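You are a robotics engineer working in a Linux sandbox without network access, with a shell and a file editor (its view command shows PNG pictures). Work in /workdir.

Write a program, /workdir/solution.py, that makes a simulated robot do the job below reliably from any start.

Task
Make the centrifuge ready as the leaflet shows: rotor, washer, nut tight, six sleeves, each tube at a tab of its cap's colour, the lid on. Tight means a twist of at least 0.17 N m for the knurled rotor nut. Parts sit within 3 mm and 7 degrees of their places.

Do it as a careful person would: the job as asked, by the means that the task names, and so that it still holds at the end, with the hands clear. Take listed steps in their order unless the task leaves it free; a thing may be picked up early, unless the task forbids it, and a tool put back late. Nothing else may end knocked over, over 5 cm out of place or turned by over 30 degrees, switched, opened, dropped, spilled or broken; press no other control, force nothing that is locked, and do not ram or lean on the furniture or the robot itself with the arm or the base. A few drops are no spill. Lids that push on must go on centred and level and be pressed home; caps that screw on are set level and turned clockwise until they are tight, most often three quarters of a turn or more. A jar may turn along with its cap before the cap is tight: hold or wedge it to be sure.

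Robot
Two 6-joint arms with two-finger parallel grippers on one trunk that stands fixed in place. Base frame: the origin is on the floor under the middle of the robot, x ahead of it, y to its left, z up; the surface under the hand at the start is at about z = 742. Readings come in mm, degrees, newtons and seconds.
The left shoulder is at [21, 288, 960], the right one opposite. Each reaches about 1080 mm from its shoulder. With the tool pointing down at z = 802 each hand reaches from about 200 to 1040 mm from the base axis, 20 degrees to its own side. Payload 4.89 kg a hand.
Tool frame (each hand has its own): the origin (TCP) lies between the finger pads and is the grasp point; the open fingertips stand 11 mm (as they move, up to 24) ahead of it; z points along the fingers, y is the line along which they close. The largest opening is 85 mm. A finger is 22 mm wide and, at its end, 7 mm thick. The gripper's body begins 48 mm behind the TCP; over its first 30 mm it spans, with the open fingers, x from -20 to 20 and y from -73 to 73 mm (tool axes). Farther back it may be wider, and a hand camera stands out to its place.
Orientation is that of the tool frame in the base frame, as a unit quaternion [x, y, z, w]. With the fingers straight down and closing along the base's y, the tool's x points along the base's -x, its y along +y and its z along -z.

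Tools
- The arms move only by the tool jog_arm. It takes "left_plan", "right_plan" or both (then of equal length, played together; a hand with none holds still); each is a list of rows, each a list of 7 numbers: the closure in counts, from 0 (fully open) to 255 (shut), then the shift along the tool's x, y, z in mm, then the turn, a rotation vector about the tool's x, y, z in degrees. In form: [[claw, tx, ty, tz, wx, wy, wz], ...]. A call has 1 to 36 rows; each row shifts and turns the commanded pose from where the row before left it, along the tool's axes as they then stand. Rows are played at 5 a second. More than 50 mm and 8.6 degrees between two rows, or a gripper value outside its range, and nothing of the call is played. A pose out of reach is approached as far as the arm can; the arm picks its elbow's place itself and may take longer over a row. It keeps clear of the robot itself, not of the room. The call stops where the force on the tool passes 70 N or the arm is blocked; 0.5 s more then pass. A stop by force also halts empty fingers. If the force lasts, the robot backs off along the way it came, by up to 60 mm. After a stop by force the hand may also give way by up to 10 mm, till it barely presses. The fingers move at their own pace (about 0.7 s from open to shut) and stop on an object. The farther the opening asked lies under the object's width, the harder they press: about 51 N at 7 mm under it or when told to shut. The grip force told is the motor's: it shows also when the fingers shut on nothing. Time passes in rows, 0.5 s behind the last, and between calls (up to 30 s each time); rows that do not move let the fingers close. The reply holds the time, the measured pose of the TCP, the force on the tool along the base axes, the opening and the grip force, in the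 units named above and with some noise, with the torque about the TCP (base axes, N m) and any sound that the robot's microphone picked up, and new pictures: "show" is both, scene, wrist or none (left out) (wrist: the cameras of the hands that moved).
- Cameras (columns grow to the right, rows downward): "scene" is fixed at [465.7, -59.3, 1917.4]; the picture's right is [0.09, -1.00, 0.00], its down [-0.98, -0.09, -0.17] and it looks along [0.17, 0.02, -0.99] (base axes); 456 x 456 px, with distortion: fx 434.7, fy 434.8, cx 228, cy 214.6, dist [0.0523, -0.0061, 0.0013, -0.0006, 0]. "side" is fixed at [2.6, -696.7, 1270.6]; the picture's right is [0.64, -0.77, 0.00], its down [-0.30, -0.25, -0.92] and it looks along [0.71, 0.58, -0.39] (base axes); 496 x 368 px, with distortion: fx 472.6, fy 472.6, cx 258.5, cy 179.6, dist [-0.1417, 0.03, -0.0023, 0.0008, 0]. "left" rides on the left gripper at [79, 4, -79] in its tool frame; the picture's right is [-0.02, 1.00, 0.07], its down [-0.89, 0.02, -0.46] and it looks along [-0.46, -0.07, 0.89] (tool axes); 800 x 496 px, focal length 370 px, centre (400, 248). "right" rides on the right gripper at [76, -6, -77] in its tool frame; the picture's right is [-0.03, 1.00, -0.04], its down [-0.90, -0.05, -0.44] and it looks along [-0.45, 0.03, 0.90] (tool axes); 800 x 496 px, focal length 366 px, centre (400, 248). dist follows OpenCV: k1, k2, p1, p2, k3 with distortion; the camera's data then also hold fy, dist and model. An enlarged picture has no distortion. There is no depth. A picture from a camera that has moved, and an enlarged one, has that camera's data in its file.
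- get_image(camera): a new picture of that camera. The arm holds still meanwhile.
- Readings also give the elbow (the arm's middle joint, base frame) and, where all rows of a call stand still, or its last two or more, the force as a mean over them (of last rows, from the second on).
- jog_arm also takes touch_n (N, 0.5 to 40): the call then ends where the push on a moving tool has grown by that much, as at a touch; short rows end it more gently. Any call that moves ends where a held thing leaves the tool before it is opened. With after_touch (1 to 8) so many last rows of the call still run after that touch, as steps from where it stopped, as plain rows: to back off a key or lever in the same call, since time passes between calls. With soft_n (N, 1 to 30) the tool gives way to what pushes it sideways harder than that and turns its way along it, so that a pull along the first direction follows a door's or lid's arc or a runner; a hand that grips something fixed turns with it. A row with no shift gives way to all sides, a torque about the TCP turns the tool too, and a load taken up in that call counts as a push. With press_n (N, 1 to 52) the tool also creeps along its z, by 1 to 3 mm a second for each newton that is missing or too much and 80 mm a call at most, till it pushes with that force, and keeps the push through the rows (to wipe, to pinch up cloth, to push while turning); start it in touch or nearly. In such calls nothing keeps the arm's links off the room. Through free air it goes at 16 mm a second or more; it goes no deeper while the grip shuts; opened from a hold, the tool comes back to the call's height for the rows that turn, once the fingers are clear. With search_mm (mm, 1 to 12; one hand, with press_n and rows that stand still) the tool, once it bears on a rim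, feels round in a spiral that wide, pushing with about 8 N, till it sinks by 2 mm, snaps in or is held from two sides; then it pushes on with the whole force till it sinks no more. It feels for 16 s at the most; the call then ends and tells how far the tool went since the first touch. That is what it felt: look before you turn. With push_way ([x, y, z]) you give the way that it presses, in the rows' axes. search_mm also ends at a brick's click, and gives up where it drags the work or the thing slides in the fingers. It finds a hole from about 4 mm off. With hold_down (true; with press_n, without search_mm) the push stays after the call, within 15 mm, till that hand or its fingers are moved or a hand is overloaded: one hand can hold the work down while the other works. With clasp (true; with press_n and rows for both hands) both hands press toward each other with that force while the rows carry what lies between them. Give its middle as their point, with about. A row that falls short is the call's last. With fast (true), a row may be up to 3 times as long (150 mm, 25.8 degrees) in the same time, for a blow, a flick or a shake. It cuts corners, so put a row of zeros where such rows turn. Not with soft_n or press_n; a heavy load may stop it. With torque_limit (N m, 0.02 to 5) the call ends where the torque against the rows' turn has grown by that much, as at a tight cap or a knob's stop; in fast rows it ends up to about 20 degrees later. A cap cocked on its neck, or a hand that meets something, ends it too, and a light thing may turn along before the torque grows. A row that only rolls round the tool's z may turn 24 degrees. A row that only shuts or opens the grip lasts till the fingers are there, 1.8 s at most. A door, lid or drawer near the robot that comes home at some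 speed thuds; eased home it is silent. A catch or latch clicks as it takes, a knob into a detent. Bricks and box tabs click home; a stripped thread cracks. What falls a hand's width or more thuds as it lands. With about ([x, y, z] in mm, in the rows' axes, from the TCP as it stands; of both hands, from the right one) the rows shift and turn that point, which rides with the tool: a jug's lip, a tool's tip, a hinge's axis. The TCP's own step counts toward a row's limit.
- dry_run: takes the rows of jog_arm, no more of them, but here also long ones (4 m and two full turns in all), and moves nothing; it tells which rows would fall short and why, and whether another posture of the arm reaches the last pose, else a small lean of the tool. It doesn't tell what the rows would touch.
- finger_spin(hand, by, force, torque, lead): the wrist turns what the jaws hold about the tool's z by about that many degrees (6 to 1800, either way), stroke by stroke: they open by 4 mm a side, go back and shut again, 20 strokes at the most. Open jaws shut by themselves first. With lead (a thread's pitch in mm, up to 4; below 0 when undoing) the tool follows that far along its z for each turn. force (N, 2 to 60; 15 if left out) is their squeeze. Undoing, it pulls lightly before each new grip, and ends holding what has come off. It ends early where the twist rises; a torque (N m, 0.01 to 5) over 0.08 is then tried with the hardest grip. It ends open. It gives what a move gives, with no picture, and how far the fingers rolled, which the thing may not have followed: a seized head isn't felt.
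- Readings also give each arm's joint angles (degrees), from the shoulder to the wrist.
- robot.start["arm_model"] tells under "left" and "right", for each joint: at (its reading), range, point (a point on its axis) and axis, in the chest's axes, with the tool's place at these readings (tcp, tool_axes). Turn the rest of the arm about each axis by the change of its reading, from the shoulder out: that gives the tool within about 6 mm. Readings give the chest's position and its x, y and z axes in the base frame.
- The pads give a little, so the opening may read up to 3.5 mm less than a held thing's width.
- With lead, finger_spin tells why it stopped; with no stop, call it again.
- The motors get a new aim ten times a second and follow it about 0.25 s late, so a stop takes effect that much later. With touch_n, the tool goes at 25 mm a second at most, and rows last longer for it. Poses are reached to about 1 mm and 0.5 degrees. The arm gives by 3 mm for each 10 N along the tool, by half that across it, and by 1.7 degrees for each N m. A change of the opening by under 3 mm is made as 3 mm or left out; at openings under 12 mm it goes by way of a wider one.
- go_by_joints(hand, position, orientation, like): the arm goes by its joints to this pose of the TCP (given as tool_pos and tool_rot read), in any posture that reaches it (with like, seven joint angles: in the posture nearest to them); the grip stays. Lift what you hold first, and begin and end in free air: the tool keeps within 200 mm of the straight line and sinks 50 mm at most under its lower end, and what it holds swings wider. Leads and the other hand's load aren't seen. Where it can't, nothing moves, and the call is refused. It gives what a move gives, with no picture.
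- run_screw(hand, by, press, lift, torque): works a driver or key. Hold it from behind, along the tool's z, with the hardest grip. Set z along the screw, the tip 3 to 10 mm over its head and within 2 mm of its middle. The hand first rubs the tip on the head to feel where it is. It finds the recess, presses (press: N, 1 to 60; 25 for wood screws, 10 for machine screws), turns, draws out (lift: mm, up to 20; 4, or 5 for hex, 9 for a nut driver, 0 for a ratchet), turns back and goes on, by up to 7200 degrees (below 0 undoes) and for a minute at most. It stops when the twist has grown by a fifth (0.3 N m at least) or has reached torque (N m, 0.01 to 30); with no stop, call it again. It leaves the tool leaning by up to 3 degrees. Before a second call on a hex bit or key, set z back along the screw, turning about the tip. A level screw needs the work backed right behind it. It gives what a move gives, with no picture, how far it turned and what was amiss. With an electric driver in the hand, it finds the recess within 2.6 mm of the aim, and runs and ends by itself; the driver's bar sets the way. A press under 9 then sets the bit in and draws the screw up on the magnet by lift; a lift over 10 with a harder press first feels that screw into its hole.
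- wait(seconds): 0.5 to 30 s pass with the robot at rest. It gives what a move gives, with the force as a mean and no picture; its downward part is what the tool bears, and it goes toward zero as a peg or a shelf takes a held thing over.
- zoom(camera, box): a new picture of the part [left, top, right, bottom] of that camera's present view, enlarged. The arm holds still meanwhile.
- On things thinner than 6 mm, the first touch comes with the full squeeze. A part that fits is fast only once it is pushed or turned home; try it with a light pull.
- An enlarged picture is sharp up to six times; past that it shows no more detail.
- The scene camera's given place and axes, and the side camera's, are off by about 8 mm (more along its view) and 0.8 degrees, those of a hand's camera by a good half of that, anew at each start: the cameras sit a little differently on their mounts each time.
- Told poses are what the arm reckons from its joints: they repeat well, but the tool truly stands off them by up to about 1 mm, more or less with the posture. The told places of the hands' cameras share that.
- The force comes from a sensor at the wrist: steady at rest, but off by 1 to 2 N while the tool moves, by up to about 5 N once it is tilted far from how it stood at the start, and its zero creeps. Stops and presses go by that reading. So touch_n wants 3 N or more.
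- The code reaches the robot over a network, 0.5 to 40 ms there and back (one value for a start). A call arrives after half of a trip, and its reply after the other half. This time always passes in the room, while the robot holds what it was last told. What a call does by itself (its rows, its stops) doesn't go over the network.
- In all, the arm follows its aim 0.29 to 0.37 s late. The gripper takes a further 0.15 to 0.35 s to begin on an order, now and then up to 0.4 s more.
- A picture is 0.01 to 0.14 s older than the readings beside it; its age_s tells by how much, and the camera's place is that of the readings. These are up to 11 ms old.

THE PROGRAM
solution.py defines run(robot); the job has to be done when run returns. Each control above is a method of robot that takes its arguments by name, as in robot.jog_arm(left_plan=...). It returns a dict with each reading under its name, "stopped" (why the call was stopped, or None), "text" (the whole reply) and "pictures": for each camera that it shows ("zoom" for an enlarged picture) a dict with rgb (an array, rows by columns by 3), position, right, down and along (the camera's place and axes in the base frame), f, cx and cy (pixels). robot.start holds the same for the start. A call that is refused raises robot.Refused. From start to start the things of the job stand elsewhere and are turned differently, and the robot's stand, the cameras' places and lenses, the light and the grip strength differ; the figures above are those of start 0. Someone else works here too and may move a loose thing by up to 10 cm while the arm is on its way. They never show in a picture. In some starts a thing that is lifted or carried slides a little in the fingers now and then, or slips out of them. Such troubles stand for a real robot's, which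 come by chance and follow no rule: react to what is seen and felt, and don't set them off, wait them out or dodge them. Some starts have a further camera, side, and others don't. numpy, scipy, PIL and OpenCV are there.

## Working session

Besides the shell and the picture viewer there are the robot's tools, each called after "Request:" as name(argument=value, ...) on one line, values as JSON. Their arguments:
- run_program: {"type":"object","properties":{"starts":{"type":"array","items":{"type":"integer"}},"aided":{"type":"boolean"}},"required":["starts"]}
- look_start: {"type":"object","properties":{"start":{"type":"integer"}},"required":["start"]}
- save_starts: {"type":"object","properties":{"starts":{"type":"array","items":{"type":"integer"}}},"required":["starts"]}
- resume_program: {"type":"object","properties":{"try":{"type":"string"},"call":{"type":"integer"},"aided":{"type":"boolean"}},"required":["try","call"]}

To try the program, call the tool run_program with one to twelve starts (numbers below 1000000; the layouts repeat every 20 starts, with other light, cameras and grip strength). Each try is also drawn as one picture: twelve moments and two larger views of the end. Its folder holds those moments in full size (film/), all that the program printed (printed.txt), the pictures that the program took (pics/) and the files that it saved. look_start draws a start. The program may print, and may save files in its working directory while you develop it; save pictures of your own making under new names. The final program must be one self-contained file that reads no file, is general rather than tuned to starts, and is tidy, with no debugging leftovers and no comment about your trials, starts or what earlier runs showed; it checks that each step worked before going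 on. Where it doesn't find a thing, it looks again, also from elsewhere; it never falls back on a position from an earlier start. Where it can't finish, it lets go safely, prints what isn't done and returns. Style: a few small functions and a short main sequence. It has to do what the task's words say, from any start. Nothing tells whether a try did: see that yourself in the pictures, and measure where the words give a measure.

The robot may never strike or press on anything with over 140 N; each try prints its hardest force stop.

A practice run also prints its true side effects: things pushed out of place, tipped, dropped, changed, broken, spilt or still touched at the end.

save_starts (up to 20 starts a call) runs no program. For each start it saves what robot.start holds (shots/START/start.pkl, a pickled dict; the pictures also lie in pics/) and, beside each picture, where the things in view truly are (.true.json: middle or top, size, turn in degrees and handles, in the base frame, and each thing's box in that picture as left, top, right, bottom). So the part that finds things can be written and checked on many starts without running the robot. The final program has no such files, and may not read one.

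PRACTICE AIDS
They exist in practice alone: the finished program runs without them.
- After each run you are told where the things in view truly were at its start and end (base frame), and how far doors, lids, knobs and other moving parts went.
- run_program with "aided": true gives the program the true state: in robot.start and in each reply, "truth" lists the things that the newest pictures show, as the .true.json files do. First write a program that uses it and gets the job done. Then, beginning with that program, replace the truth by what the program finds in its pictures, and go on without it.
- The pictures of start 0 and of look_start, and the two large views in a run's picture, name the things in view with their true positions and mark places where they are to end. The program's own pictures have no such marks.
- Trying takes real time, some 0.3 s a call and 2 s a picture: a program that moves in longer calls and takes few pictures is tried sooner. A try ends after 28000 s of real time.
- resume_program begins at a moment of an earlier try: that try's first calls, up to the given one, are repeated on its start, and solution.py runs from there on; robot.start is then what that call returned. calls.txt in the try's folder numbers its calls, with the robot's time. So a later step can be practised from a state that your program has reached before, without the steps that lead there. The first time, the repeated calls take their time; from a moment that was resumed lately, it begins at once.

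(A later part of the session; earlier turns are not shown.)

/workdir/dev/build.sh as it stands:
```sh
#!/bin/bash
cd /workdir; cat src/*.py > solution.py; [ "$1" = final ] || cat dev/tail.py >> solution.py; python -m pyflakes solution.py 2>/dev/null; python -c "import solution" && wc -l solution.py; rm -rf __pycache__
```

View /workdir/pics/c6a.png

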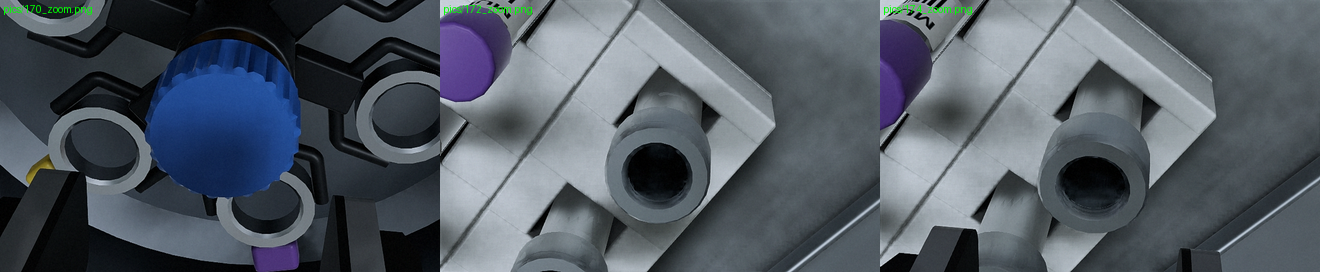

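```bash
cd /workdir && cat > dev/probe.py <<'E'
def run(robot):
    s = robot.start
    print('stopped:', s['stopped'])
    for k in 'time_s', 'right_tool_pos', 'right_finger_gap', 'right_wrist_force', 'right_wrist_torque':
        print(k, s.get(k))
    print([l for l in s['text'].split('\n') if l and not l.startswith(('left_', 'right_', 'chest', 'time', 'truth'))])
E
cp dev/probe.py solution.py
```

```text
(no output)
```

Request:
resume_program(try="023_start76", call=158)

```text
start 76: the program ran to its end; ended at 275 s after 0 calls; force stops 0; side effects: the hand isn't clear of spin nut; picture: runs/024_start76/film.png
truly, at the start (base frame, mm): benchtop centrifuge middle [727.0, -23.0, 824.0], turned 164.0 degrees; six-armed rotor middle [805.0, -303.0, 767.0], turned 164.0 degrees; rotor washer middle [834.0, -428.0, 762.0], turned -96.0 degrees; tube sleeve middle [648.0, -242.0, 786.0], turned 33.0 degrees; red-capped sample tube middle [594.0, -278.0, 796.0], turned -14.0 degrees; tube sleeve middle [642.0, -284.0, 786.0], turned 135.0 degrees; yellow-capped sample tube middle [588.0, -321.0, 796.0], turned -69.0 degrees; tube sleeve middle [637.0, -327.0, 786.0], turned 126.0 degrees; purple-capped sample tube middle [599.0, -236.0, 796.0], turned 171.0 degrees; tube sleeve middle [631.0, -370.0, 786.0], turned 40.0 degrees; red-capped sample tube middle [577.0, -406.0, 796.0], turned 50.0 degrees; tube sleeve middle [626.0, -412.0, 786.0], turned -60.0 degrees; yellow-capped sample tube middle [572.0, -449.0, 796.0], turned 150.0 degrees; tube sleeve middle [620.0, -455.0, 786.0], turned 41.0 degrees; purple-capped sample tube middle [583.0, -363.0, 796.0], turned 142.0 degrees; domed centrifuge lid middle [740.0, 350.0, 790.0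], turned 165.0 degrees
truly, at the end (base frame, mm): benchtop centrifuge middle [727.0, -23.0, 824.0], turned 164.0 degrees; six-armed rotor middle [725.0, -29.0, 867.0], turned 165.0 degrees; rotor washer middle [726.0, -29.0, 884.0], turned -88.0 degrees; tube sleeve middle [648.0, -242.0, 786.0], turned 33.0 degrees; red-capped sample tube middle [594.0, -278.0, 796.0], turned -14.0 degrees; tube sleeve middle [642.0, -284.0, 786.0], turned 135.0 degrees; yellow-capped sample tube middle [588.0, -321.0, 796.0], turned -69.0 degrees; tube sleeve middle [637.0, -327.0, 786.0], turned 126.0 degrees; purple-capped sample tube middle [599.0, -236.0, 796.0], turned 171.0 degrees; tube sleeve middle [631.0, -370.0, 786.0], turned 40.0 degrees; red-capped sample tube middle [577.0, -406.0, 796.0], turned 50.0 degrees; tube sleeve middle [626.0, -412.0, 786.0], turned -60.0 degrees; yellow-capped sample tube middle [572.0, -449.0, 796.0], turned 150.0 degrees; tube sleeve middle [620.0, -455.0, 786.0], turned 41.0 degrees; purple-capped sample tube middle [583.0, -363.0, 796.0], turned 142.0 degrees; domed centrifuge lid middle [740.0, 350.0, 790.0], turned 165.0 degrees
stopped: None
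time_s 275.3
right_tool_pos [724.5, -28.9, 917.3]
right_finger_gap 43.9
right_wrist_force [0.5, 0.2, 0.1]
right_wrist_torque [-0.03, 0.07, -0.01]
["right joints allow a turn about the tool's z of: [180.0, -160.0]"]
```

Request:
resume_program(try="023_start76", call=233)

```text
start 76: the program ran to its end; ended at 387 s after 0 calls; force stops 0; side effects: spin sleeve0 is still touched; picture: runs/025_start76/film.png
truly, at the start (base frame, mm): benchtop centrifuge middle [727.0, -23.0, 824.0], turned 164.0 degrees; six-armed rotor middle [805.0, -303.0, 767.0], turned 164.0 degrees; rotor washer middle [834.0, -428.0, 762.0], turned -96.0 degrees; tube sleeve middle [648.0, -242.0, 786.0], turned 33.0 degrees; red-capped sample tube middle [594.0, -278.0, 796.0], turned -14.0 degrees; tube sleeve middle [642.0, -284.0, 786.0], turned 135.0 degrees; yellow-capped sample tube middle [588.0, -321.0, 796.0], turned -69.0 degrees; tube sleeve middle [637.0, -327.0, 786.0], turned 126.0 degrees; purple-capped sample tube middle [599.0, -236.0, 796.0], turned 171.0 degrees; tube sleeve middle [631.0, -370.0, 786.0], turned 40.0 degrees; red-capped sample tube middle [577.0, -406.0, 796.0], turned 50.0 degrees; tube sleeve middle [626.0, -412.0, 786.0], turned -60.0 degrees; yellow-capped sample tube middle [572.0, -449.0, 796.0], turned 150.0 degrees; tube sleeve middle [620.0, -455.0, 786.0], turned 41.0 degrees; purple-capped sample tube middle [583.0, -363.0, 796.0], turned 142.0 degrees; domed centrifuge lid middle [740.0, 350.0, 790.0], turned 165.0 degrees
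truly, at the end (base frame, mm): benchtop centrifuge middle [727.0, -23.0, 824.0], turned 164.0 degrees; six-armed rotor middle [726.0, -29.0, 867.0], turned 166.0 degrees; tube sleeve middle [648.0, -241.0, 835.0], turned 36.0 degrees; red-capped sample tube middle [594.0, -278.0, 796.0], turned -14.0 degrees; tube sleeve middle [712.0, 19.0, 844.0], turned 152.0 degrees; yellow-capped sample tube middle [588.0, -321.0, 796.0], turned -69.0 degrees; tube sleeve middle [637.0, -327.0, 786.0], turned 126.0 degrees; purple-capped sample tube middle [599.0, -236.0, 796.0], turned 171.0 degrees; tube sleeve middle [678.0, -17.0, 844.0], turned 130.0 degrees; red-capped sample tube middle [577.0, -406.0, 796.0], turned 50.0 degrees; tube sleeve middle [760.0, 7.0, 844.0], turned 19.0 degrees; yellow-capped sample tube middle [572.0, -449.0, 796.0], turned 150.0 degrees; tube sleeve middle [775.0, -42.0, 844.0], turned 118.0 degrees; purple-capped sample tube middle [583.0, -363.0, 796.0], turned 142.0 degrees; domed centrifuge lid middle [740.0, 350.0, 790.0], turned 165.0 degrees; knurled rotor nut middle [725.0, -29.0, 897.0], turned -14.0 degrees
stopped: None
time_s 387.1
right_tool_pos [650.0, -241.4, 887.4]
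right_finger_gap 24.4
right_wrist_force [-0.2, -0.2, -0.3]
right_wrist_torque [0.0, -0.03, -0.02]
["right joints allow a turn about the tool's z of: [170.0, -180.0]"]
```

Request:
resume_program(try="023_start79", call=226)

```text
start 79: the program ran to its end; ended at 375 s after 0 calls; force stops 0; side effects: none; picture: runs/026_start79/film.png
truly, at the start (base frame, mm): benchtop centrifuge middle [679.0, 39.0, 812.0], turned -107.0 degrees; six-armed rotor middle [713.0, -212.0, 756.0], turned 49.0 degrees; rotor washer middle [769.0, -322.0, 752.0], turned -89.0 degrees; tube sleeve middle [564.0, -191.0, 774.0], turned -53.0 degrees; red-capped sample tube middle [508.0, -224.0, 784.0], turned 111.0 degrees; tube sleeve middle [556.0, -233.0, 774.0], turned -47.0 degrees; yellow-capped sample tube middle [476.0, -393.0, 784.0], turned 135.0 degrees; tube sleeve middle [548.0, -276.0, 774.0], turned -26.0 degrees; purple-capped sample tube middle [516.0, -182.0, 784.0], turned -11.0 degrees; tube sleeve middle [540.0, -318.0, 774.0], turned -141.0 degrees; red-capped sample tube middle [492.0, -309.0, 784.0], turned 126.0 degrees; tube sleeve middle [532.0, -360.0, 774.0], turned 6.0 degrees; yellow-capped sample tube middle [500.0, -267.0, 784.0], turned 139.0 degrees; tube sleeve middle [524.0, -402.0, 774.0], turned -121.0 degrees; purple-capped sample tube middle [484.0, -351.0, 784.0], turned 146.0 degrees; domed centrifuge lid middle [670.0, 389.0, 778.0], turned -152.0 degrees
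truly, at the end (base frame, mm): benchtop centrifuge middle [679.0, 39.0, 812.0], turned -107.0 degrees; six-armed rotor middle [685.0, 37.0, 856.0], turned 74.0 degrees; tube sleeve middle [699.0, 84.0, 833.0], turned -68.0 degrees; red-capped sample tube middle [508.0, -224.0, 784.0], turned 111.0 degrees; tube sleeve middle [651.0, 73.0, 832.0], turned -77.0 degrees; yellow-capped sample tube middle [476.0, -393.0, 784.0], turned 135.0 degrees; tube sleeve middle [637.0, 24.0, 832.0], turned -26.0 degrees; purple-capped sample tube middle [516.0, -182.0, 784.0], turned -11.0 degrees; tube sleeve middle [540.0, -318.0, 775.0], turned -146.0 degrees; red-capped sample tube middle [492.0, -309.0, 784.0], turned 126.0 degrees; tube sleeve middle [672.0, -12.0, 832.0], turned 101.0 degrees; yellow-capped sample tube middle [500.0, -267.0, 784.0], turned 139.0 degrees; tube sleeve middle [721.0, 1.0, 833.0], turned -107.0 degrees; purple-capped sample tube middle [484.0, -351.0, 784.0], turned 146.0 degrees; domed centrifuge lid middle [670.0, 389.0, 778.0], turned -152.0 degrees; knurled rotor nut middle [686.0, 37.0, 886.0], turned 157.0 degrees
stopped: stopped in row 6 (right hand): the held thing left the tool; the commanded pose is now the measured one
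time_s 375.2
right_tool_pos [538.7, -317.5, 870.6]
right_finger_gap 0.0
right_wrist_force [-0.1, -0.2, -0.6]
right_wrist_torque [0.01, -0.02, -0.02]
["right joints allow a turn about the tool's z of: [170.0, -170.0]", 'stopped in row 6 (right hand): the held thing left the tool; the commanded pose is now the measured one']
```

Request:
resume_program(try="023_start79", call=344)

```text
start 79: the program ran to its end; ended at 538 s after 0 calls; force stops 0; side effects: spin tube2 is still touched; picture: runs/027_start79/film.png
truly, at the start (base frame, mm): benchtop centrifuge middle [679.0, 39.0, 812.0], turned -107.0 degrees; six-armed rotor middle [713.0, -212.0, 756.0], turned 49.0 degrees; rotor washer middle [769.0, -322.0, 752.0], turned -89.0 degrees; tube sleeve middle [564.0, -191.0, 774.0], turned -53.0 degrees; red-capped sample tube middle [508.0, -224.0, 784.0], turned 111.0 degrees; tube sleeve middle [556.0, -233.0, 774.0], turned -47.0 degrees; yellow-capped sample tube middle [476.0, -393.0, 784.0], turned 135.0 degrees; tube sleeve middle [548.0, -276.0, 774.0], turned -26.0 degrees; purple-capped sample tube middle [516.0, -182.0, 784.0], turned -11.0 degrees; tube sleeve middle [540.0, -318.0, 774.0], turned -141.0 degrees; red-capped sample tube middle [492.0, -309.0, 784.0], turned 126.0 degrees; tube sleeve middle [532.0, -360.0, 774.0], turned 6.0 degrees; yellow-capped sample tube middle [500.0, -267.0, 784.0], turned 139.0 degrees; tube sleeve middle [524.0, -402.0, 774.0], turned -121.0 degrees; purple-capped sample tube middle [484.0, -351.0, 784.0], turned 146.0 degrees; domed centrifuge lid middle [670.0, 389.0, 778.0], turned -152.0 degrees
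truly, at the end (base frame, mm): benchtop centrifuge middle [679.0, 39.0, 812.0], turned -107.0 degrees; six-armed rotor middle [686.0, 37.0, 856.0], turned 74.0 degrees; rotor washer middle [686.0, 37.0, 873.0], turned -77.0 degrees; tube sleeve middle [700.0, 84.0, 833.0], turned -69.0 degrees; red-capped sample tube middle [701.0, 84.0, 853.0], turned 95.0 degrees; tube sleeve middle [651.0, 72.0, 832.0], turned -77.0 degrees; yellow-capped sample tube middle [720.0, 0.0, 853.0], turned 179.0 degrees; tube sleeve middle [636.0, 25.0, 832.0], turned -27.0 degrees; purple-capped sample tube middle [515.0, -182.0, 844.0], turned -11.0 degrees; tube sleeve middle [735.0, 48.0, 833.0], turned -116.0 degrees; red-capped sample tube middle [671.0, -13.0, 853.0], turned 156.0 degrees; tube sleeve middle [671.0, -12.0, 832.0], turned 101.0 degrees; yellow-capped sample tube middle [651.0, 72.0, 852.0], turned 165.0 degrees; tube sleeve middle [720.0, 0.0, 833.0], turned -107.0 degrees; purple-capped sample tube middle [636.0, 25.0, 852.0], turned -170.0 degrees; domed centrifuge lid middle [670.0, 389.0, 778.0], turned -152.0 degrees
stopped: None
time_s 537.9
right_tool_pos [516.4, -181.6, 896.3]
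right_finger_gap 15.8
right_wrist_force [0.1, -0.1, -0.1]
right_wrist_torque [0.0, -0.01, -0.02]
["right joints allow a turn about the tool's z of: [170.0, -170.0]"]
```

```bash
cd /workdir && cp keep/final_021.py solution.py && md5sum solution.py
```

```text
89640148ff7378773ea4e63c627ae2bc  solution.py
```

Request:
run_program(starts=[1005,20006,300007,4008,50009,600010,7017,80018,900001,123455,777776,999983], aided=false)

```text
start 1005: the program ran to its end; ended at 559 s after 357 calls; force stops 0; side effects: none; picture: runs/028_start1005/film.png
truly, at the start (base frame, mm): benchtop centrifuge middle [657.0, 1.0, 818.0], turned -108.0 degrees; six-armed rotor middle [721.0, -311.0, 761.0], turned 118.0 degrees; rotor washer middle [750.0, -438.0, 757.0], turned -89.0 degrees; tube sleeve middle [584.0, -200.0, 776.0], turned -77.0 degrees; red-capped sample tube middle [504.0, -218.0, 790.0], turned 0.0 degrees; tube sleeve middle [546.0, -268.0, 780.0], turned 8.0 degrees; yellow-capped sample tube middle [483.0, -345.0, 790.0], turned 178.0 degrees; tube sleeve middle [538.0, -311.0, 780.0], turned -81.0 degrees; purple-capped sample tube middle [497.0, -260.0, 790.0], turned -19.0 degrees; tube sleeve middle [531.0, -353.0, 780.0], turned -141.0 degrees; red-capped sample tube middle [490.0, -302.0, 790.0], turned -26.0 degrees; tube sleeve middle [524.0, -395.0, 780.0], turned 63.0 degrees; yellow-capped sample tube middle [468.0, -430.0, 790.0], turned 168.0 degrees; tube sleeve middle [517.0, -438.0, 780.0], turned -173.0 degrees; purple-capped sample tube middle [476.0, -387.0, 790.0], turned 79.0 degrees; domed centrifuge lid middle [700.0, 307.0, 784.0], turned -108.0 degrees
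truly, at the end (base frame, mm): benchtop centrifuge middle [657.0, 1.0, 818.0], turned -108.0 degrees; six-armed rotor middle [663.0, -1.0, 862.0], turned 72.0 degrees; rotor washer middle [664.0, -1.0, 879.0], turned -56.0 degrees; tube sleeve middle [712.0, 9.0, 839.0], turned -81.0 degrees; red-capped sample tube middle [648.0, -49.0, 859.0], turned 12.0 degrees; tube sleeve middle [678.0, 46.0, 839.0], turned -8.0 degrees; yellow-capped sample tube middle [697.0, -39.0, 859.0], turned -139.0 degrees; tube sleeve middle [630.0, 35.0, 838.0], turned -129.0 degrees; purple-capped sample tube middle [614.0, -12.0, 859.0], turned -37.0 degrees; tube sleeve middle [697.0, -39.0, 838.0], turned -129.0 degrees; red-capped sample tube middle [678.0, 45.0, 859.0], turned -44.0 degrees; tube sleeve middle [614.0, -12.0, 838.0], turned 153.0 degrees; yellow-capped sample tube middle [629.0, 35.0, 859.0], turned -105.0 degrees; tube sleeve middle [648.0, -49.0, 838.0], turned -123.0 degrees; purple-capped sample tube middle [711.0, 9.0, 859.0], turned 122.0 degrees; domed centrifuge lid middle [664.0, 0.0, 911.0], turned -127.0 degrees

start 20006: the program ran to its end; ended at 552 s after 353 calls; force stops 0; side effects: none; picture: runs/028_start20006/film.png
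truly, at the start (base frame, mm): benchtop centrifuge middle [739.0, 25.0, 815.0], turned -67.0 degrees; six-armed rotor middle [822.0, -263.0, 758.0], turned -130.0 degrees; rotor washer middle [856.0, -387.0, 754.0], turned 95.0 degrees; tube sleeve middle [676.0, -167.0, 777.0], turned 65.0 degrees; red-capped sample tube middle [623.0, -204.0, 787.0], turned -138.0 degrees; tube sleeve middle [671.0, -210.0, 777.0], turned 57.0 degrees; yellow-capped sample tube middle [627.0, -162.0, 787.0], turned 70.0 degrees; tube sleeve middle [667.0, -252.0, 777.0], turned 26.0 degrees; purple-capped sample tube middle [609.0, -333.0, 787.0], turned -135.0 degrees; tube sleeve middle [663.0, -295.0, 777.0], turned -3.0 degrees; red-capped sample tube middle [605.0, -376.0, 787.0], turned 155.0 degrees; tube sleeve middle [658.0, -338.0, 777.0], turned -18.0 degrees; yellow-capped sample tube middle [618.0, -247.0, 787.0], turned 52.0 degrees; tube sleeve middle [654.0, -381.0, 777.0], turned -108.0 degrees; purple-capped sample tube middle [614.0, -290.0, 787.0], turned 54.0 degrees; domed centrifuge lid middle [772.0, 377.0, 781.0], turned -14.0 degrees
truly, at the end (base frame, mm): benchtop centrifuge middle [740.0, 25.0, 815.0], turned -67.0 degrees; six-armed rotor middle [745.0, 28.0, 858.0], turned -67.0 degrees; tube sleeve middle [696.0, 34.0, 835.0], turned 43.0 degrees; red-capped sample tube middle [765.0, -19.0, 855.0], turned -160.0 degrees; tube sleeve middle [715.0, -12.0, 835.0], turned 80.0 degrees; yellow-capped sample tube middle [794.0, 21.0, 855.0], turned 77.0 degrees; tube sleeve middle [725.0, 74.0, 835.0], turned 50.0 degrees; purple-capped sample tube middle [715.0, -12.0, 855.0], turned -157.0 degrees; tube sleeve middle [765.0, -19.0, 835.0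], turned -69.0 degrees; red-capped sample tube middle [725.0, 74.0, 855.0], turned -121.0 degrees; tube sleeve middle [776.0, 68.0, 835.0], turned 6.0 degrees; yellow-capped sample tube middle [695.0, 34.0, 855.0], turned 30.0 degrees; tube sleeve middle [795.0, 21.0, 835.0], turned -26.0 degrees; purple-capped sample tube middle [775.0, 69.0, 855.0], turned 76.0 degrees; domed centrifuge lid middle [745.0, 28.0, 908.0], turned -36.0 degrees; knurled rotor nut middle [746.0, 28.0, 889.0], turned -175.0 degrees

start 300007: the program ran to its end; ended at 575 s after 366 calls; force stops 0; side effects: none; picture: runs/028_start300007/film.png
truly, at the start (base frame, mm): benchtop centrifuge middle [729.0, -11.0, 817.0], turned -175.0 degrees; six-armed rotor middle [754.0, -286.0, 761.0], turned 8.0 degrees; rotor washer middle [794.0, -397.0, 756.0], turned 88.0 degrees; tube sleeve middle [626.0, -181.0, 779.0], turned 57.0 degrees; red-capped sample tube middle [569.0, -394.0, 789.0], turned 2.0 degrees; tube sleeve middle [624.0, -224.0, 779.0], turned -30.0 degrees; yellow-capped sample tube middle [577.0, -179.0, 789.0], turned -103.0 degrees; tube sleeve middle [623.0, -267.0, 779.0], turned -170.0 degrees; purple-capped sample tube middle [574.0, -265.0, 789.0], turned -97.0 degrees; tube sleeve middle [621.0, -310.0, 779.0], turned 153.0 degrees; red-capped sample tube middle [575.0, -222.0, 789.0], turned -29.0 degrees; tube sleeve middle [619.0, -353.0, 779.0], turned -8.0 degrees; yellow-capped sample tube middle [570.0, -351.0, 789.0], turned -129.0 degrees; tube sleeve middle [618.0, -396.0, 779.0], turned -143.0 degrees; purple-capped sample tube middle [572.0, -308.0, 789.0], turned -172.0 degrees; domed centrifuge lid middle [722.0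, 342.0, 783.0], turned 88.0 degrees
truly, at the end (base frame, mm): benchtop centrifuge middle [729.0, -11.0, 817.0], turned -175.0 degrees; six-armed rotor middle [730.0, -18.0, 861.0], turned 5.0 degrees; rotor washer middle [730.0, -18.0, 878.0], turned 107.0 degrees; tube sleeve middle [680.0, -22.0, 838.0], turned 30.0 degrees; red-capped sample tube middle [679.0, -22.0, 858.0], turned 81.0 degrees; tube sleeve middle [759.0, -59.0, 837.0], turned -86.0 degrees; yellow-capped sample tube middle [751.0, 28.0, 858.0], turned -99.0 degrees; tube sleeve middle [780.0, -14.0, 837.0], turned 163.0 degrees; purple-capped sample tube middle [759.0, -59.0, 858.0], turned -79.0 degrees; tube sleeve middle [751.0, 27.0, 837.0], turned 128.0 degrees; red-capped sample tube middle [780.0, -14.0, 858.0], turned -55.0 degrees; tube sleeve middle [702.0, 23.0, 838.0], turned -19.0 degrees; yellow-capped sample tube middle [709.0, -63.0, 858.0], turned -155.0 degrees; tube sleeve middle [709.0, -63.0, 837.0], turned -79.0 degrees; purple-capped sample tube middle [702.0, 23.0, 858.0], turned -153.0 degrees; domed centrifuge lid middle [730.0, -17.0, 910.0], turned 62.0 degrees

start 4008: the program ran to its end; ended at 556 s after 351 calls; force stops 0; side effects: none; picture: runs/028_start4008/film.png
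truly, at the start (base frame, mm): benchtop centrifuge middle [559.0, -115.0, 812.0], turned -108.0 degrees; six-armed rotor middle [626.0, -380.0, 755.0], turned 63.0 degrees; rotor washer middle [670.0, -486.0, 751.0], turned -113.0 degrees; tube sleeve middle [477.0, -310.0, 774.0], turned 32.0 degrees; red-capped sample tube middle [428.0, -305.0, 784.0], turned 137.0 degrees; tube sleeve middle [473.0, -353.0, 774.0], turned -50.0 degrees; yellow-capped sample tube middle [424.0, -348.0, 784.0], turned 2.0 degrees; tube sleeve middle [469.0, -395.0, 774.0], turned -4.0 degrees; purple-capped sample tube middle [416.0, -434.0, 784.0], turned -27.0 degrees; tube sleeve middle [465.0, -438.0, 774.0], turned 101.0 degrees; red-capped sample tube middle [412.0, -477.0, 784.0], turned -113.0 degrees; tube sleeve middle [461.0, -481.0, 774.0], turned -146.0 degrees; yellow-capped sample tube middle [409.0, -519.0, 784.0], turned 109.0 degrees; tube sleeve middle [457.0, -524.0, 774.0], turned -64.0 degrees; purple-capped sample tube middle [420.0, -391.0, 784.0], turned -30.0 degrees; domed centrifuge lid middle [634.0, 211.0, 778.0], turned -82.0 degrees
truly, at the end (base frame, mm): benchtop centrifuge middle [559.0, -115.0, 812.0], turned -108.0 degrees; six-armed rotor middle [565.0, -117.0, 855.0], turned 72.0 degrees; tube sleeve middle [580.0, -69.0, 832.0], turned 20.0 degrees; red-capped sample tube middle [551.0, -164.0, 852.0], turned 149.0 degrees; tube sleeve middle [517.0, -127.0, 832.0], turned -22.0 degrees; yellow-capped sample tube middle [530.0, -80.0, 852.0], turned 89.0 degrees; tube sleeve middle [531.0, -79.0, 832.0], turned 54.0 degrees; purple-capped sample tube middle [516.0, -127.0, 852.0], turned 45.0 degrees; tube sleeve middle [614.0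, -105.0, 832.0], turned 128.0 degrees; red-capped sample tube middle [580.0, -69.0, 852.0], turned -24.0 degrees; tube sleeve middle [598.0, -153.0, 832.0], turned -88.0 degrees; yellow-capped sample tube middle [598.0, -152.0, 852.0], turned 166.0 degrees; tube sleeve middle [550.0, -164.0, 832.0], turned 27.0 degrees; purple-capped sample tube middle [614.0, -105.0, 852.0], turned -2.0 degrees; domed centrifuge lid middle [566.0, -117.0, 905.0], turned -116.0 degrees; knurled rotor nut middle [565.0, -117.0, 885.0], turned -173.0 degrees

start 50009: the program ran to its end; ended at 562 s after 359 calls; force stops 0; side effects: none; picture: runs/028_start50009/film.png
truly, at the start (base frame, mm): benchtop centrifuge middle [579.0, 29.0, 822.0], turned -90.0 degrees; six-armed rotor middle [759.0, -196.0, 765.0], turned -81.0 degrees; rotor washer middle [761.0, -345.0, 760.0], turned 79.0 degrees; tube sleeve middle [568.0, -163.0, 780.0], turned 17.0 degrees; red-capped sample tube middle [515.0, -242.0, 794.0], turned -102.0 degrees; tube sleeve middle [564.0, -236.0, 784.0], turned -156.0 degrees; yellow-capped sample tube middle [535.0, -413.0, 794.0], turned -13.0 degrees; tube sleeve middle [569.0, -279.0, 784.0], turned 29.0 degrees; purple-capped sample tube middle [525.0, -327.0, 794.0], turned -120.0 degrees; tube sleeve middle [574.0, -322.0, 784.0], turned 27.0 degrees; red-capped sample tube middle [530.0, -370.0, 794.0], turned -17.0 degrees; tube sleeve middle [579.0, -365.0, 784.0], turned -7.0 degrees; yellow-capped sample tube middle [520.0, -285.0, 794.0], turned -124.0 degrees; tube sleeve middle [583.0, -407.0, 784.0], turned 20.0 degrees; purple-capped sample tube middle [510.0, -199.0, 794.0], turned -122.0 degrees; domed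 centrifuge lid middle [559.0, 403.0, 788.0], turned -156.0 degrees
truly, at the end (base frame, mm): benchtop centrifuge middle [579.0, 29.0, 822.0], turned -90.0 degrees; six-armed rotor middle [585.0, 29.0, 865.0], turned -90.0 degrees; rotor washer middle [585.0, 28.0, 882.0], turned 114.0 degrees; tube sleeve middle [585.0, 79.0, 842.0], turned 3.0 degrees; red-capped sample tube middle [585.0, 78.0, 862.0], turned -25.0 degrees; tube sleeve middle [629.0, 3.0, 842.0], turned -140.0 degrees; yellow-capped sample tube middle [541.0, 54.0, 862.0], turned 63.0 degrees; tube sleeve middle [541.0, 53.0, 842.0], turned 90.0 degrees; purple-capped sample tube middle [542.0, 4.0, 862.0], turned -44.0 degrees; tube sleeve middle [585.0, -22.0, 842.0], turned 74.0 degrees; red-capped sample tube middle [585.0, -22.0, 862.0], turned 28.0 degrees; tube sleeve middle [542.0, 3.0, 842.0], turned 68.0 degrees; yellow-capped sample tube middle [629.0, 3.0, 862.0], turned -93.0 degrees; tube sleeve middle [629.0, 54.0, 842.0], turned 67.0 degrees; purple-capped sample tube middle [629.0, 53.0, 862.0], turned -106.0 degrees; domed centrifuge lid middle [585.0, 28.0, 915.0], turned 159.0 degrees

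start 600010: the program ran to its end; ended at 576 s after 355 calls; force stops 0; side effects: none; picture: runs/028_start600010/film.png
truly, at the start (base frame, mm): benchtop centrifuge middle [724.0, 116.0, 812.0], turned -87.0 degrees; six-armed rotor middle [775.0, -193.0, 755.0], turned 14.0 degrees; rotor washer middle [828.0, -315.0, 750.0], turned 95.0 degrees; tube sleeve middle [598.0, -94.0, 774.0], turned 55.0 degrees; red-capped sample tube middle [562.0, -186.0, 784.0], turned -175.0 degrees; tube sleeve middle [604.0, -137.0, 774.0], turned -116.0 degrees; yellow-capped sample tube middle [574.0, -271.0, 784.0], turned -96.0 degrees; tube sleeve middle [610.0, -179.0, 774.0], turned 5.0 degrees; purple-capped sample tube middle [550.0, -101.0, 784.0], turned -7.0 degrees; tube sleeve middle [616.0, -222.0, 774.0], turned 56.0 degrees; red-capped sample tube middle [568.0, -229.0, 784.0], turned -46.0 degrees; tube sleeve middle [622.0, -265.0, 774.0], turned 32.0 degrees; yellow-capped sample tube middle [556.0, -144.0, 784.0], turned -37.0 degrees; tube sleeve middle [622.0, -343.0, 770.0], turned -61.0 degrees; purple-capped sample tube middle [580.0, -314.0, 784.0], turned -169.0 degrees; domed centrifuge lid middle [699.0, 422.0, 778.0], turned -104.0 degrees
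truly, at the end (base frame, mm): benchtop centrifuge middle [724.0, 116.0, 812.0], turned -87.0 degrees; six-armed rotor middle [730.0, 116.0, 855.0], turned 93.0 degrees; tube sleeve middle [774.0, 93.0, 832.0], turned 53.0 degrees; red-capped sample tube middle [727.0, 166.0, 852.0], turned 158.0 degrees; tube sleeve middle [733.0, 66.0, 832.0], turned -129.0 degrees; yellow-capped sample tube middle [773.0, 94.0, 852.0], turned -77.0 degrees; tube sleeve middle [686.0, 139.0, 832.0], turned -36.0 degrees; purple-capped sample tube middle [688.0, 89.0, 852.0], turned 19.0 degrees; tube sleeve middle [728.0, 166.0, 832.0], turned 150.0 degrees; red-capped sample tube middle [732.0, 65.0, 852.0], turned 17.0 degrees; tube sleeve middle [772.0, 143.0, 832.0], turned 66.0 degrees; yellow-capped sample tube middle [686.0, 139.0, 852.0], turned -17.0 degrees; tube sleeve middle [688.0, 89.0, 832.0], turned -28.0 degrees; purple-capped sample tube middle [772.0, 142.0, 852.0], turned -136.0 degrees; domed centrifuge lid middle [730.0, 116.0, 905.0], turned -131.0 degrees; knurled rotor nut middle [730.0, 116.0, 885.0], turned -89.0 degrees

start 7017: the program ran to its end; ended at 561 s after 361 calls; force stops 0; side effects: none; picture: runs/028_start7017/film.png
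truly, at the start (base frame, mm): benchtop centrifuge middle [582.0, 36.0, 822.0], turned -78.0 degrees; six-armed rotor middle [587.0, -271.0, 765.0], turned -142.0 degrees; rotor washer middle [608.0, -403.0, 761.0], turned 91.0 degrees; tube sleeve middle [448.0, -160.0, 784.0], turned 47.0 degrees; red-capped sample tube middle [368.0, -320.0, 794.0], turned -30.0 degrees; tube sleeve middle [440.0, -202.0, 784.0], turned -14.0 degrees; yellow-capped sample tube middle [376.0, -278.0, 794.0], turned -12.0 degrees; tube sleeve middle [432.0, -244.0, 784.0], turned 9.0 degrees; purple-capped sample tube middle [360.0, -362.0, 794.0], turned -16.0 degrees; tube sleeve middle [424.0, -287.0, 784.0], turned -108.0 degrees; red-capped sample tube middle [384.0, -235.0, 794.0], turned 176.0 degrees; tube sleeve middle [416.0, -329.0, 784.0], turned -54.0 degrees; yellow-capped sample tube middle [400.0, -151.0, 794.0], turned -164.0 degrees; tube sleeve middle [426.0, -419.0, 780.0], turned -94.0 degrees; purple-capped sample tube middle [392.0, -193.0, 794.0], turned 104.0 degrees; domed centrifuge lid middle [577.0, 362.0, 788.0], turned 73.0 degrees
truly, at the end (base frame, mm): benchtop centrifuge middle [582.0, 36.0, 822.0], turned -78.0 degrees; six-armed rotor middle [588.0, 38.0, 865.0], turned -78.0 degrees; tube sleeve middle [552.0, 4.0, 842.0], turned 63.0 degrees; red-capped sample tube middle [599.0, -13.0, 862.0], turned -3.0 degrees; tube sleeve middle [541.0, 53.0, 842.0], turned -32.0 degrees; yellow-capped sample tube middle [541.0, 53.0, 862.0], turned -29.0 degrees; tube sleeve middle [578.0, 86.0, 842.0], turned 22.0 degrees; purple-capped sample tube middle [552.0, 4.0, 862.0], turned 72.0 degrees; tube sleeve middle [599.0, -12.0, 842.0], turned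 -95.0 degrees; red-capped sample tube middle [578.0, 85.0, 862.0], turned 158.0 degrees; tube sleeve middle [626.0, 71.0, 842.0], turned -27.0 degrees; yellow-capped sample tube middle [636.0, 22.0, 862.0], turned 178.0 degrees; tube sleeve middle [636.0, 22.0, 842.0], turned -52.0 degrees; purple-capped sample tube middle [626.0, 71.0, 862.0], turned 116.0 degrees; domed centrifuge lid middle [588.0, 37.0, 915.0], turned 35.0 degrees; knurled rotor nut middle [588.0, 38.0, 895.0], turned -20.0 degrees

start 80018: the program ran to its end; ended at 602 s after 358 calls; force stops 0; side effects: none; picture: runs/028_start80018/film.png
truly, at the start (base frame, mm): benchtop centrifuge middle [702.0, 202.0, 812.0], turned -107.0 degrees; six-armed rotor middle [846.0, -72.0, 755.0], turned -144.0 degrees; rotor washer middle [884.0, -184.0, 750.0], turned -88.0 degrees; tube sleeve middle [628.0, -48.0, 774.0], turned -27.0 degrees; red-capped sample tube middle [596.0, -105.0, 784.0], turned -31.0 degrees; tube sleeve middle [642.0, -89.0, 774.0], turned 29.0 degrees; yellow-capped sample tube middle [582.0, -64.0, 784.0], turned 31.0 degrees; tube sleeve middle [656.0, -129.0, 774.0], turned -32.0 degrees; purple-capped sample tube middle [638.0, -227.0, 784.0], turned 99.0 degrees; tube sleeve middle [671.0, -170.0, 774.0], turned 37.0 degrees; red-capped sample tube middle [653.0, -267.0, 784.0], turned 54.0 degrees; tube sleeve middle [685.0, -210.0, 774.0], turned 65.0 degrees; yellow-capped sample tube middle [610.0, -145.0, 784.0], turned 108.0 degrees; tube sleeve middle [699.0, -251.0, 774.0], turned 29.0 degrees; purple-capped sample tube middle [624.0, -186.0, 784.0], turned -107.0 degrees; domed centrifuge lid middle [731.0, 510.0, 778.0],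 turned -177.0 degrees
truly, at the end (base frame, mm): benchtop centrifuge middle [702.0, 202.0, 812.0], turned -107.0 degrees; six-armed rotor middle [708.0, 200.0, 856.0], turned -107.0 degrees; rotor washer middle [708.0, 200.0, 873.0], turned -52.0 degrees; tube sleeve middle [660.0, 189.0, 832.0], turned 1.0 degrees; red-capped sample tube middle [723.0, 247.0, 853.0], turned -3.0 degrees; tube sleeve middle [674.0, 236.0, 832.0], turned -76.0 degrees; yellow-capped sample tube middle [742.0, 163.0, 853.0], turned 59.0 degrees; tube sleeve middle [693.0, 153.0, 832.0], turned -19.0 degrees; purple-capped sample tube middle [756.0, 211.0, 853.0], turned 128.0 degrees; tube sleeve middle [723.0, 247.0, 833.0], turned 140.0 degrees; red-capped sample tube middle [693.0, 152.0, 853.0], turned 110.0 degrees; tube sleeve middle [742.0, 163.0, 833.0], turned 167.0 degrees; yellow-capped sample tube middle [675.0, 236.0, 853.0], turned 135.0 degrees; tube sleeve middle [756.0, 211.0, 833.0], turned 58.0 degrees; purple-capped sample tube middle [659.0, 189.0, 853.0], turned -79.0 degrees; domed centrifuge lid middle [709.0, 200.0, 905.0], turned 165.0 degrees

start 900001: the program ran to its end; ended at 572 s after 367 calls; force stops 0; side effects: none; picture: runs/028_start900001/film.png
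truly, at the start (base frame, mm): benchtop centrifuge middle [677.0, 26.0, 824.0], turned 73.0 degrees; six-armed rotor middle [761.0, -233.0, 767.0], turned -74.0 degrees; rotor washer middle [812.0, -350.0, 762.0], turned 94.0 degrees; tube sleeve middle [576.0, -180.0, 786.0], turned -155.0 degrees; red-capped sample tube middle [540.0, -313.0, 796.0], turned 59.0 degrees; tube sleeve middle [580.0, -223.0, 786.0], turned -143.0 degrees; yellow-capped sample tube middle [532.0, -227.0, 796.0], turned 43.0 degrees; tube sleeve middle [585.0, -265.0, 786.0], turned 85.0 degrees; purple-capped sample tube middle [528.0, -185.0, 796.0], turned 107.0 degrees; tube sleeve middle [589.0, -308.0, 786.0], turned -97.0 degrees; red-capped sample tube middle [544.0, -356.0, 796.0], turned 29.0 degrees; tube sleeve middle [593.0, -351.0, 786.0], turned 43.0 degrees; yellow-capped sample tube middle [548.0, -399.0, 796.0], turned 121.0 degrees; tube sleeve middle [597.0, -394.0, 786.0], turned 136.0 degrees; purple-capped sample tube middle [536.0, -270.0, 796.0], turned -131.0 degrees; domed centrifuge lid middle [646.0, 380.0, 790.0], turned -9.0 degrees
truly, at the end (base frame, mm): benchtop centrifuge middle [677.0, 26.0, 824.0], turned 73.0 degrees; six-armed rotor middle [671.0, 28.0, 867.0], turned -105.0 degrees; rotor washer middle [671.0, 28.0, 884.0], turned 118.0 degrees; tube sleeve middle [623.0, 15.0, 844.0], turned -140.0 degrees; red-capped sample tube middle [683.0, 75.0, 864.0], turned 134.0 degrees; tube sleeve middle [635.0, 63.0, 844.0], turned -99.0 degrees; yellow-capped sample tube middle [635.0, 62.0, 864.0], turned 13.0 degrees; tube sleeve middle [684.0, 75.0, 844.0], turned 160.0 degrees; purple-capped sample tube middle [623.0, 15.0, 864.0],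 turned 122.0 degrees; tube sleeve middle [657.0, -21.0, 844.0], turned -23.0 degrees; red-capped sample tube middle [657.0, -21.0, 864.0], turned 59.0 degrees; tube sleeve middle [706.0, -8.0, 844.0], turned 87.0 degrees; yellow-capped sample tube middle [706.0, -8.0, 864.0], turned 165.0 degrees; tube sleeve middle [719.0, 40.0, 844.0], turned -179.0 degrees; purple-capped sample tube middle [718.0, 40.0, 864.0], turned -102.0 degrees; domed centrifuge lid middle [671.0, 27.0, 917.0], turned -39.0 degrees

start 123455: the program ran to its end; ended at 583 s after 371 calls; force stops 0; side effects: none; picture: runs/028_start123455/film.png
truly, at the start (base frame, mm): benchtop centrifuge middle [539.0, 123.0, 811.0], turned 81.0 degrees; six-armed rotor middle [704.0, -109.0, 754.0], turned -123.0 degrees; rotor washer middle [765.0, -225.0, 749.0], turned 103.0 degrees; tube sleeve middle [535.0, -87.0, 773.0], turned 59.0 degrees; red-capped sample tube middle [459.0, -294.0, 783.0], turned 157.0 degrees; tube sleeve middle [530.0, -130.0, 773.0], turned 9.0 degrees; yellow-capped sample tube middle [481.0, -123.0, 783.0], turned 23.0 degrees; tube sleeve middle [524.0, -172.0, 773.0], turned -84.0 degrees; purple-capped sample tube middle [487.0, -81.0, 783.0], turned -142.0 degrees; tube sleeve middle [519.0, -215.0, 773.0], turned 130.0 degrees; red-capped sample tube middle [470.0, -209.0, 783.0], turned 18.0 degrees; tube sleeve middle [513.0, -258.0, 773.0], turned -128.0 degrees; yellow-capped sample tube middle [476.0, -166.0, 783.0], turned 45.0 degrees; tube sleeve middle [508.0, -300.0, 773.0], turned 11.0 degrees; purple-capped sample tube middle [465.0, -251.0, 783.0], turned 123.0 degrees; domed centrifuge lid middle [533.0, 476.0,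 777.0], turned -60.0 degrees
truly, at the end (base frame, mm): benchtop centrifuge middle [539.0, 123.0, 811.0], turned 81.0 degrees; six-armed rotor middle [533.0, 124.0, 854.0], turned -99.0 degrees; rotor washer middle [532.0, 124.0, 871.0], turned 118.0 degrees; tube sleeve middle [579.0, 142.0, 831.0], turned 50.0 degrees; red-capped sample tube middle [540.0, 173.0, 851.0], turned 148.0 degrees; tube sleeve middle [572.0, 93.0, 831.0], turned -30.0 degrees; yellow-capped sample tube middle [493.0, 155.0, 851.0], turned 15.0 degrees; tube sleeve middle [540.0, 173.0, 831.0], turned -92.0 degrees; purple-capped sample tube middle [580.0, 142.0, 851.0], turned -134.0 degrees; tube sleeve middle [525.0, 74.0, 831.0], turned 151.0 degrees; red-capped sample tube middle [525.0, 74.0, 851.0], turned 9.0 degrees; tube sleeve middle [486.0, 106.0, 831.0], turned -137.0 degrees; yellow-capped sample tube middle [572.0, 93.0, 851.0], turned 67.0 degrees; tube sleeve middle [494.0, 155.0, 831.0], turned -27.0 degrees; purple-capped sample tube middle [486.0, 106.0, 851.0], turned 114.0 degrees; domed centrifuge lid middle [533.0, 124.0, 904.0], turned -113.0 degrees

start 777776: the program ran to its end; ended at 558 s after 358 calls; force stops 0; side effects: none; picture: runs/028_start777776/film.png
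truly, at the start (base frame, mm): benchtop centrifuge middle [727.0, -23.0, 824.0], turned 164.0 degrees; six-armed rotor middle [805.0, -303.0, 767.0], turned 164.0 degrees; rotor washer middle [834.0, -428.0, 762.0], turned -96.0 degrees; tube sleeve middle [648.0, -242.0, 786.0], turned 33.0 degrees; red-capped sample tube middle [594.0, -278.0, 796.0], turned -14.0 degrees; tube sleeve middle [642.0, -284.0, 786.0], turned 135.0 degrees; yellow-capped sample tube middle [588.0, -321.0, 796.0], turned -69.0 degrees; tube sleeve middle [637.0, -327.0, 786.0], turned 126.0 degrees; purple-capped sample tube middle [599.0, -236.0, 796.0], turned 171.0 degrees; tube sleeve middle [631.0, -370.0, 786.0], turned 40.0 degrees; red-capped sample tube middle [577.0, -406.0, 796.0], turned 50.0 degrees; tube sleeve middle [626.0, -412.0, 786.0], turned -60.0 degrees; yellow-capped sample tube middle [572.0, -449.0, 796.0], turned 150.0 degrees; tube sleeve middle [620.0, -455.0, 786.0], turned 41.0 degrees; purple-capped sample tube middle [583.0, -363.0, 796.0], turned 142.0 degrees; domed centrifuge lid middle [740.0, 350.0, 790.0], turned 165.0 degrees
truly, at the end (base frame, mm): benchtop centrifuge middle [727.0, -23.0, 824.0], turned 164.0 degrees; six-armed rotor middle [725.0, -29.0, 867.0], turned 164.0 degrees; rotor washer middle [726.0, -29.0, 884.0], turned -74.0 degrees; tube sleeve middle [762.0, 6.0, 844.0], turned 62.0 degrees; red-capped sample tube middle [678.0, -14.0, 864.0], turned 15.0 degrees; tube sleeve middle [690.0, -64.0, 844.0], turned 104.0 degrees; yellow-capped sample tube middle [761.0, 6.0, 864.0], turned -56.0 degrees; tube sleeve middle [678.0, -15.0, 844.0], turned 109.0 degrees; purple-capped sample tube middle [713.0, 20.0, 864.0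], turned -162.0 degrees; tube sleeve middle [773.0, -43.0, 844.0], turned 113.0 degrees; red-capped sample tube middle [772.0, -43.0, 864.0], turned 79.0 degrees; tube sleeve middle [713.0, 19.0, 844.0], turned 14.0 degrees; yellow-capped sample tube middle [690.0, -64.0, 864.0], turned 179.0 degrees; tube sleeve middle [738.0, -78.0, 844.0], turned 160.0 degrees; purple-capped sample tube middle [737.0, -77.0, 864.0], turned -145.0 degrees; domed centrifuge lid middle [725.0, -29.0, 917.0], turned 134.0 degrees

start 999983: the program ran to its end; ended at 640 s after 387 calls; force stops 0; side effects: none; picture: runs/028_start999983/film.png
truly, at the start (base frame, mm): benchtop centrifuge middle [789.0, 131.0, 824.0], turned -81.0 degrees; six-armed rotor middle [842.0, -160.0, 767.0], turned 159.0 degrees; rotor washer middle [883.0, -273.0, 762.0], turned 89.0 degrees; tube sleeve middle [709.0, -91.0, 786.0], turned 11.0 degrees; red-capped sample tube middle [657.0, -131.0, 796.0], turned 150.0 degrees; tube sleeve middle [706.0, -134.0, 786.0], turned 4.0 degrees; yellow-capped sample tube middle [655.0, -174.0, 796.0], turned 111.0 degrees; tube sleeve middle [704.0, -177.0, 786.0], turned 11.0 degrees; purple-capped sample tube middle [649.0, -303.0, 796.0], turned 19.0 degrees; tube sleeve middle [702.0, -220.0, 786.0], turned -57.0 degrees; red-capped sample tube middle [660.0, -88.0, 796.0], turned -71.0 degrees; tube sleeve middle [700.0, -263.0, 786.0], turned 74.0 degrees; yellow-capped sample tube middle [651.0, -260.0, 796.0], turned 106.0 degrees; tube sleeve middle [698.0, -306.0, 786.0], turned -106.0 degrees; purple-capped sample tube middle [653.0, -217.0, 796.0], turned -109.0 degrees; domed centrifuge lid middle [691.0, 437.0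, 790.0], turned -64.0 degrees
truly, at the end (base frame, mm): benchtop centrifuge middle [789.0, 131.0, 824.0], turned -81.0 degrees; six-armed rotor middle [796.0, 132.0, 867.0], turned 99.0 degrees; rotor washer middle [796.0, 132.0, 884.0], turned 137.0 degrees; tube sleeve middle [842.0, 114.0, 844.0], turned 5.0 degrees; red-capped sample tube middle [804.0, 82.0, 864.0], turned 174.0 degrees; tube sleeve middle [757.0, 101.0, 844.0], turned -17.0 degrees; yellow-capped sample tube middle [842.0, 114.0, 864.0], turned 134.0 degrees; tube sleeve middle [749.0, 150.0, 844.0], turned -10.0 degrees; purple-capped sample tube middle [757.0, 101.0, 864.0], turned 42.0 degrees; tube sleeve middle [834.0, 164.0, 844.0], turned -32.0 degrees; red-capped sample tube middle [786.0, 182.0, 864.0], turned -50.0 degrees; tube sleeve middle [804.0, 82.0, 844.0], turned 173.0 degrees; yellow-capped sample tube middle [749.0, 150.0, 864.0], turned 131.0 degrees; tube sleeve middle [787.0, 182.0, 844.0], turned 8.0 degrees; purple-capped sample tube middle [833.0, 163.0, 864.0], turned -85.0 degrees; domed centrifuge lid middle [796.0, 132.0, 917.0], turned -84.0 degrees
```

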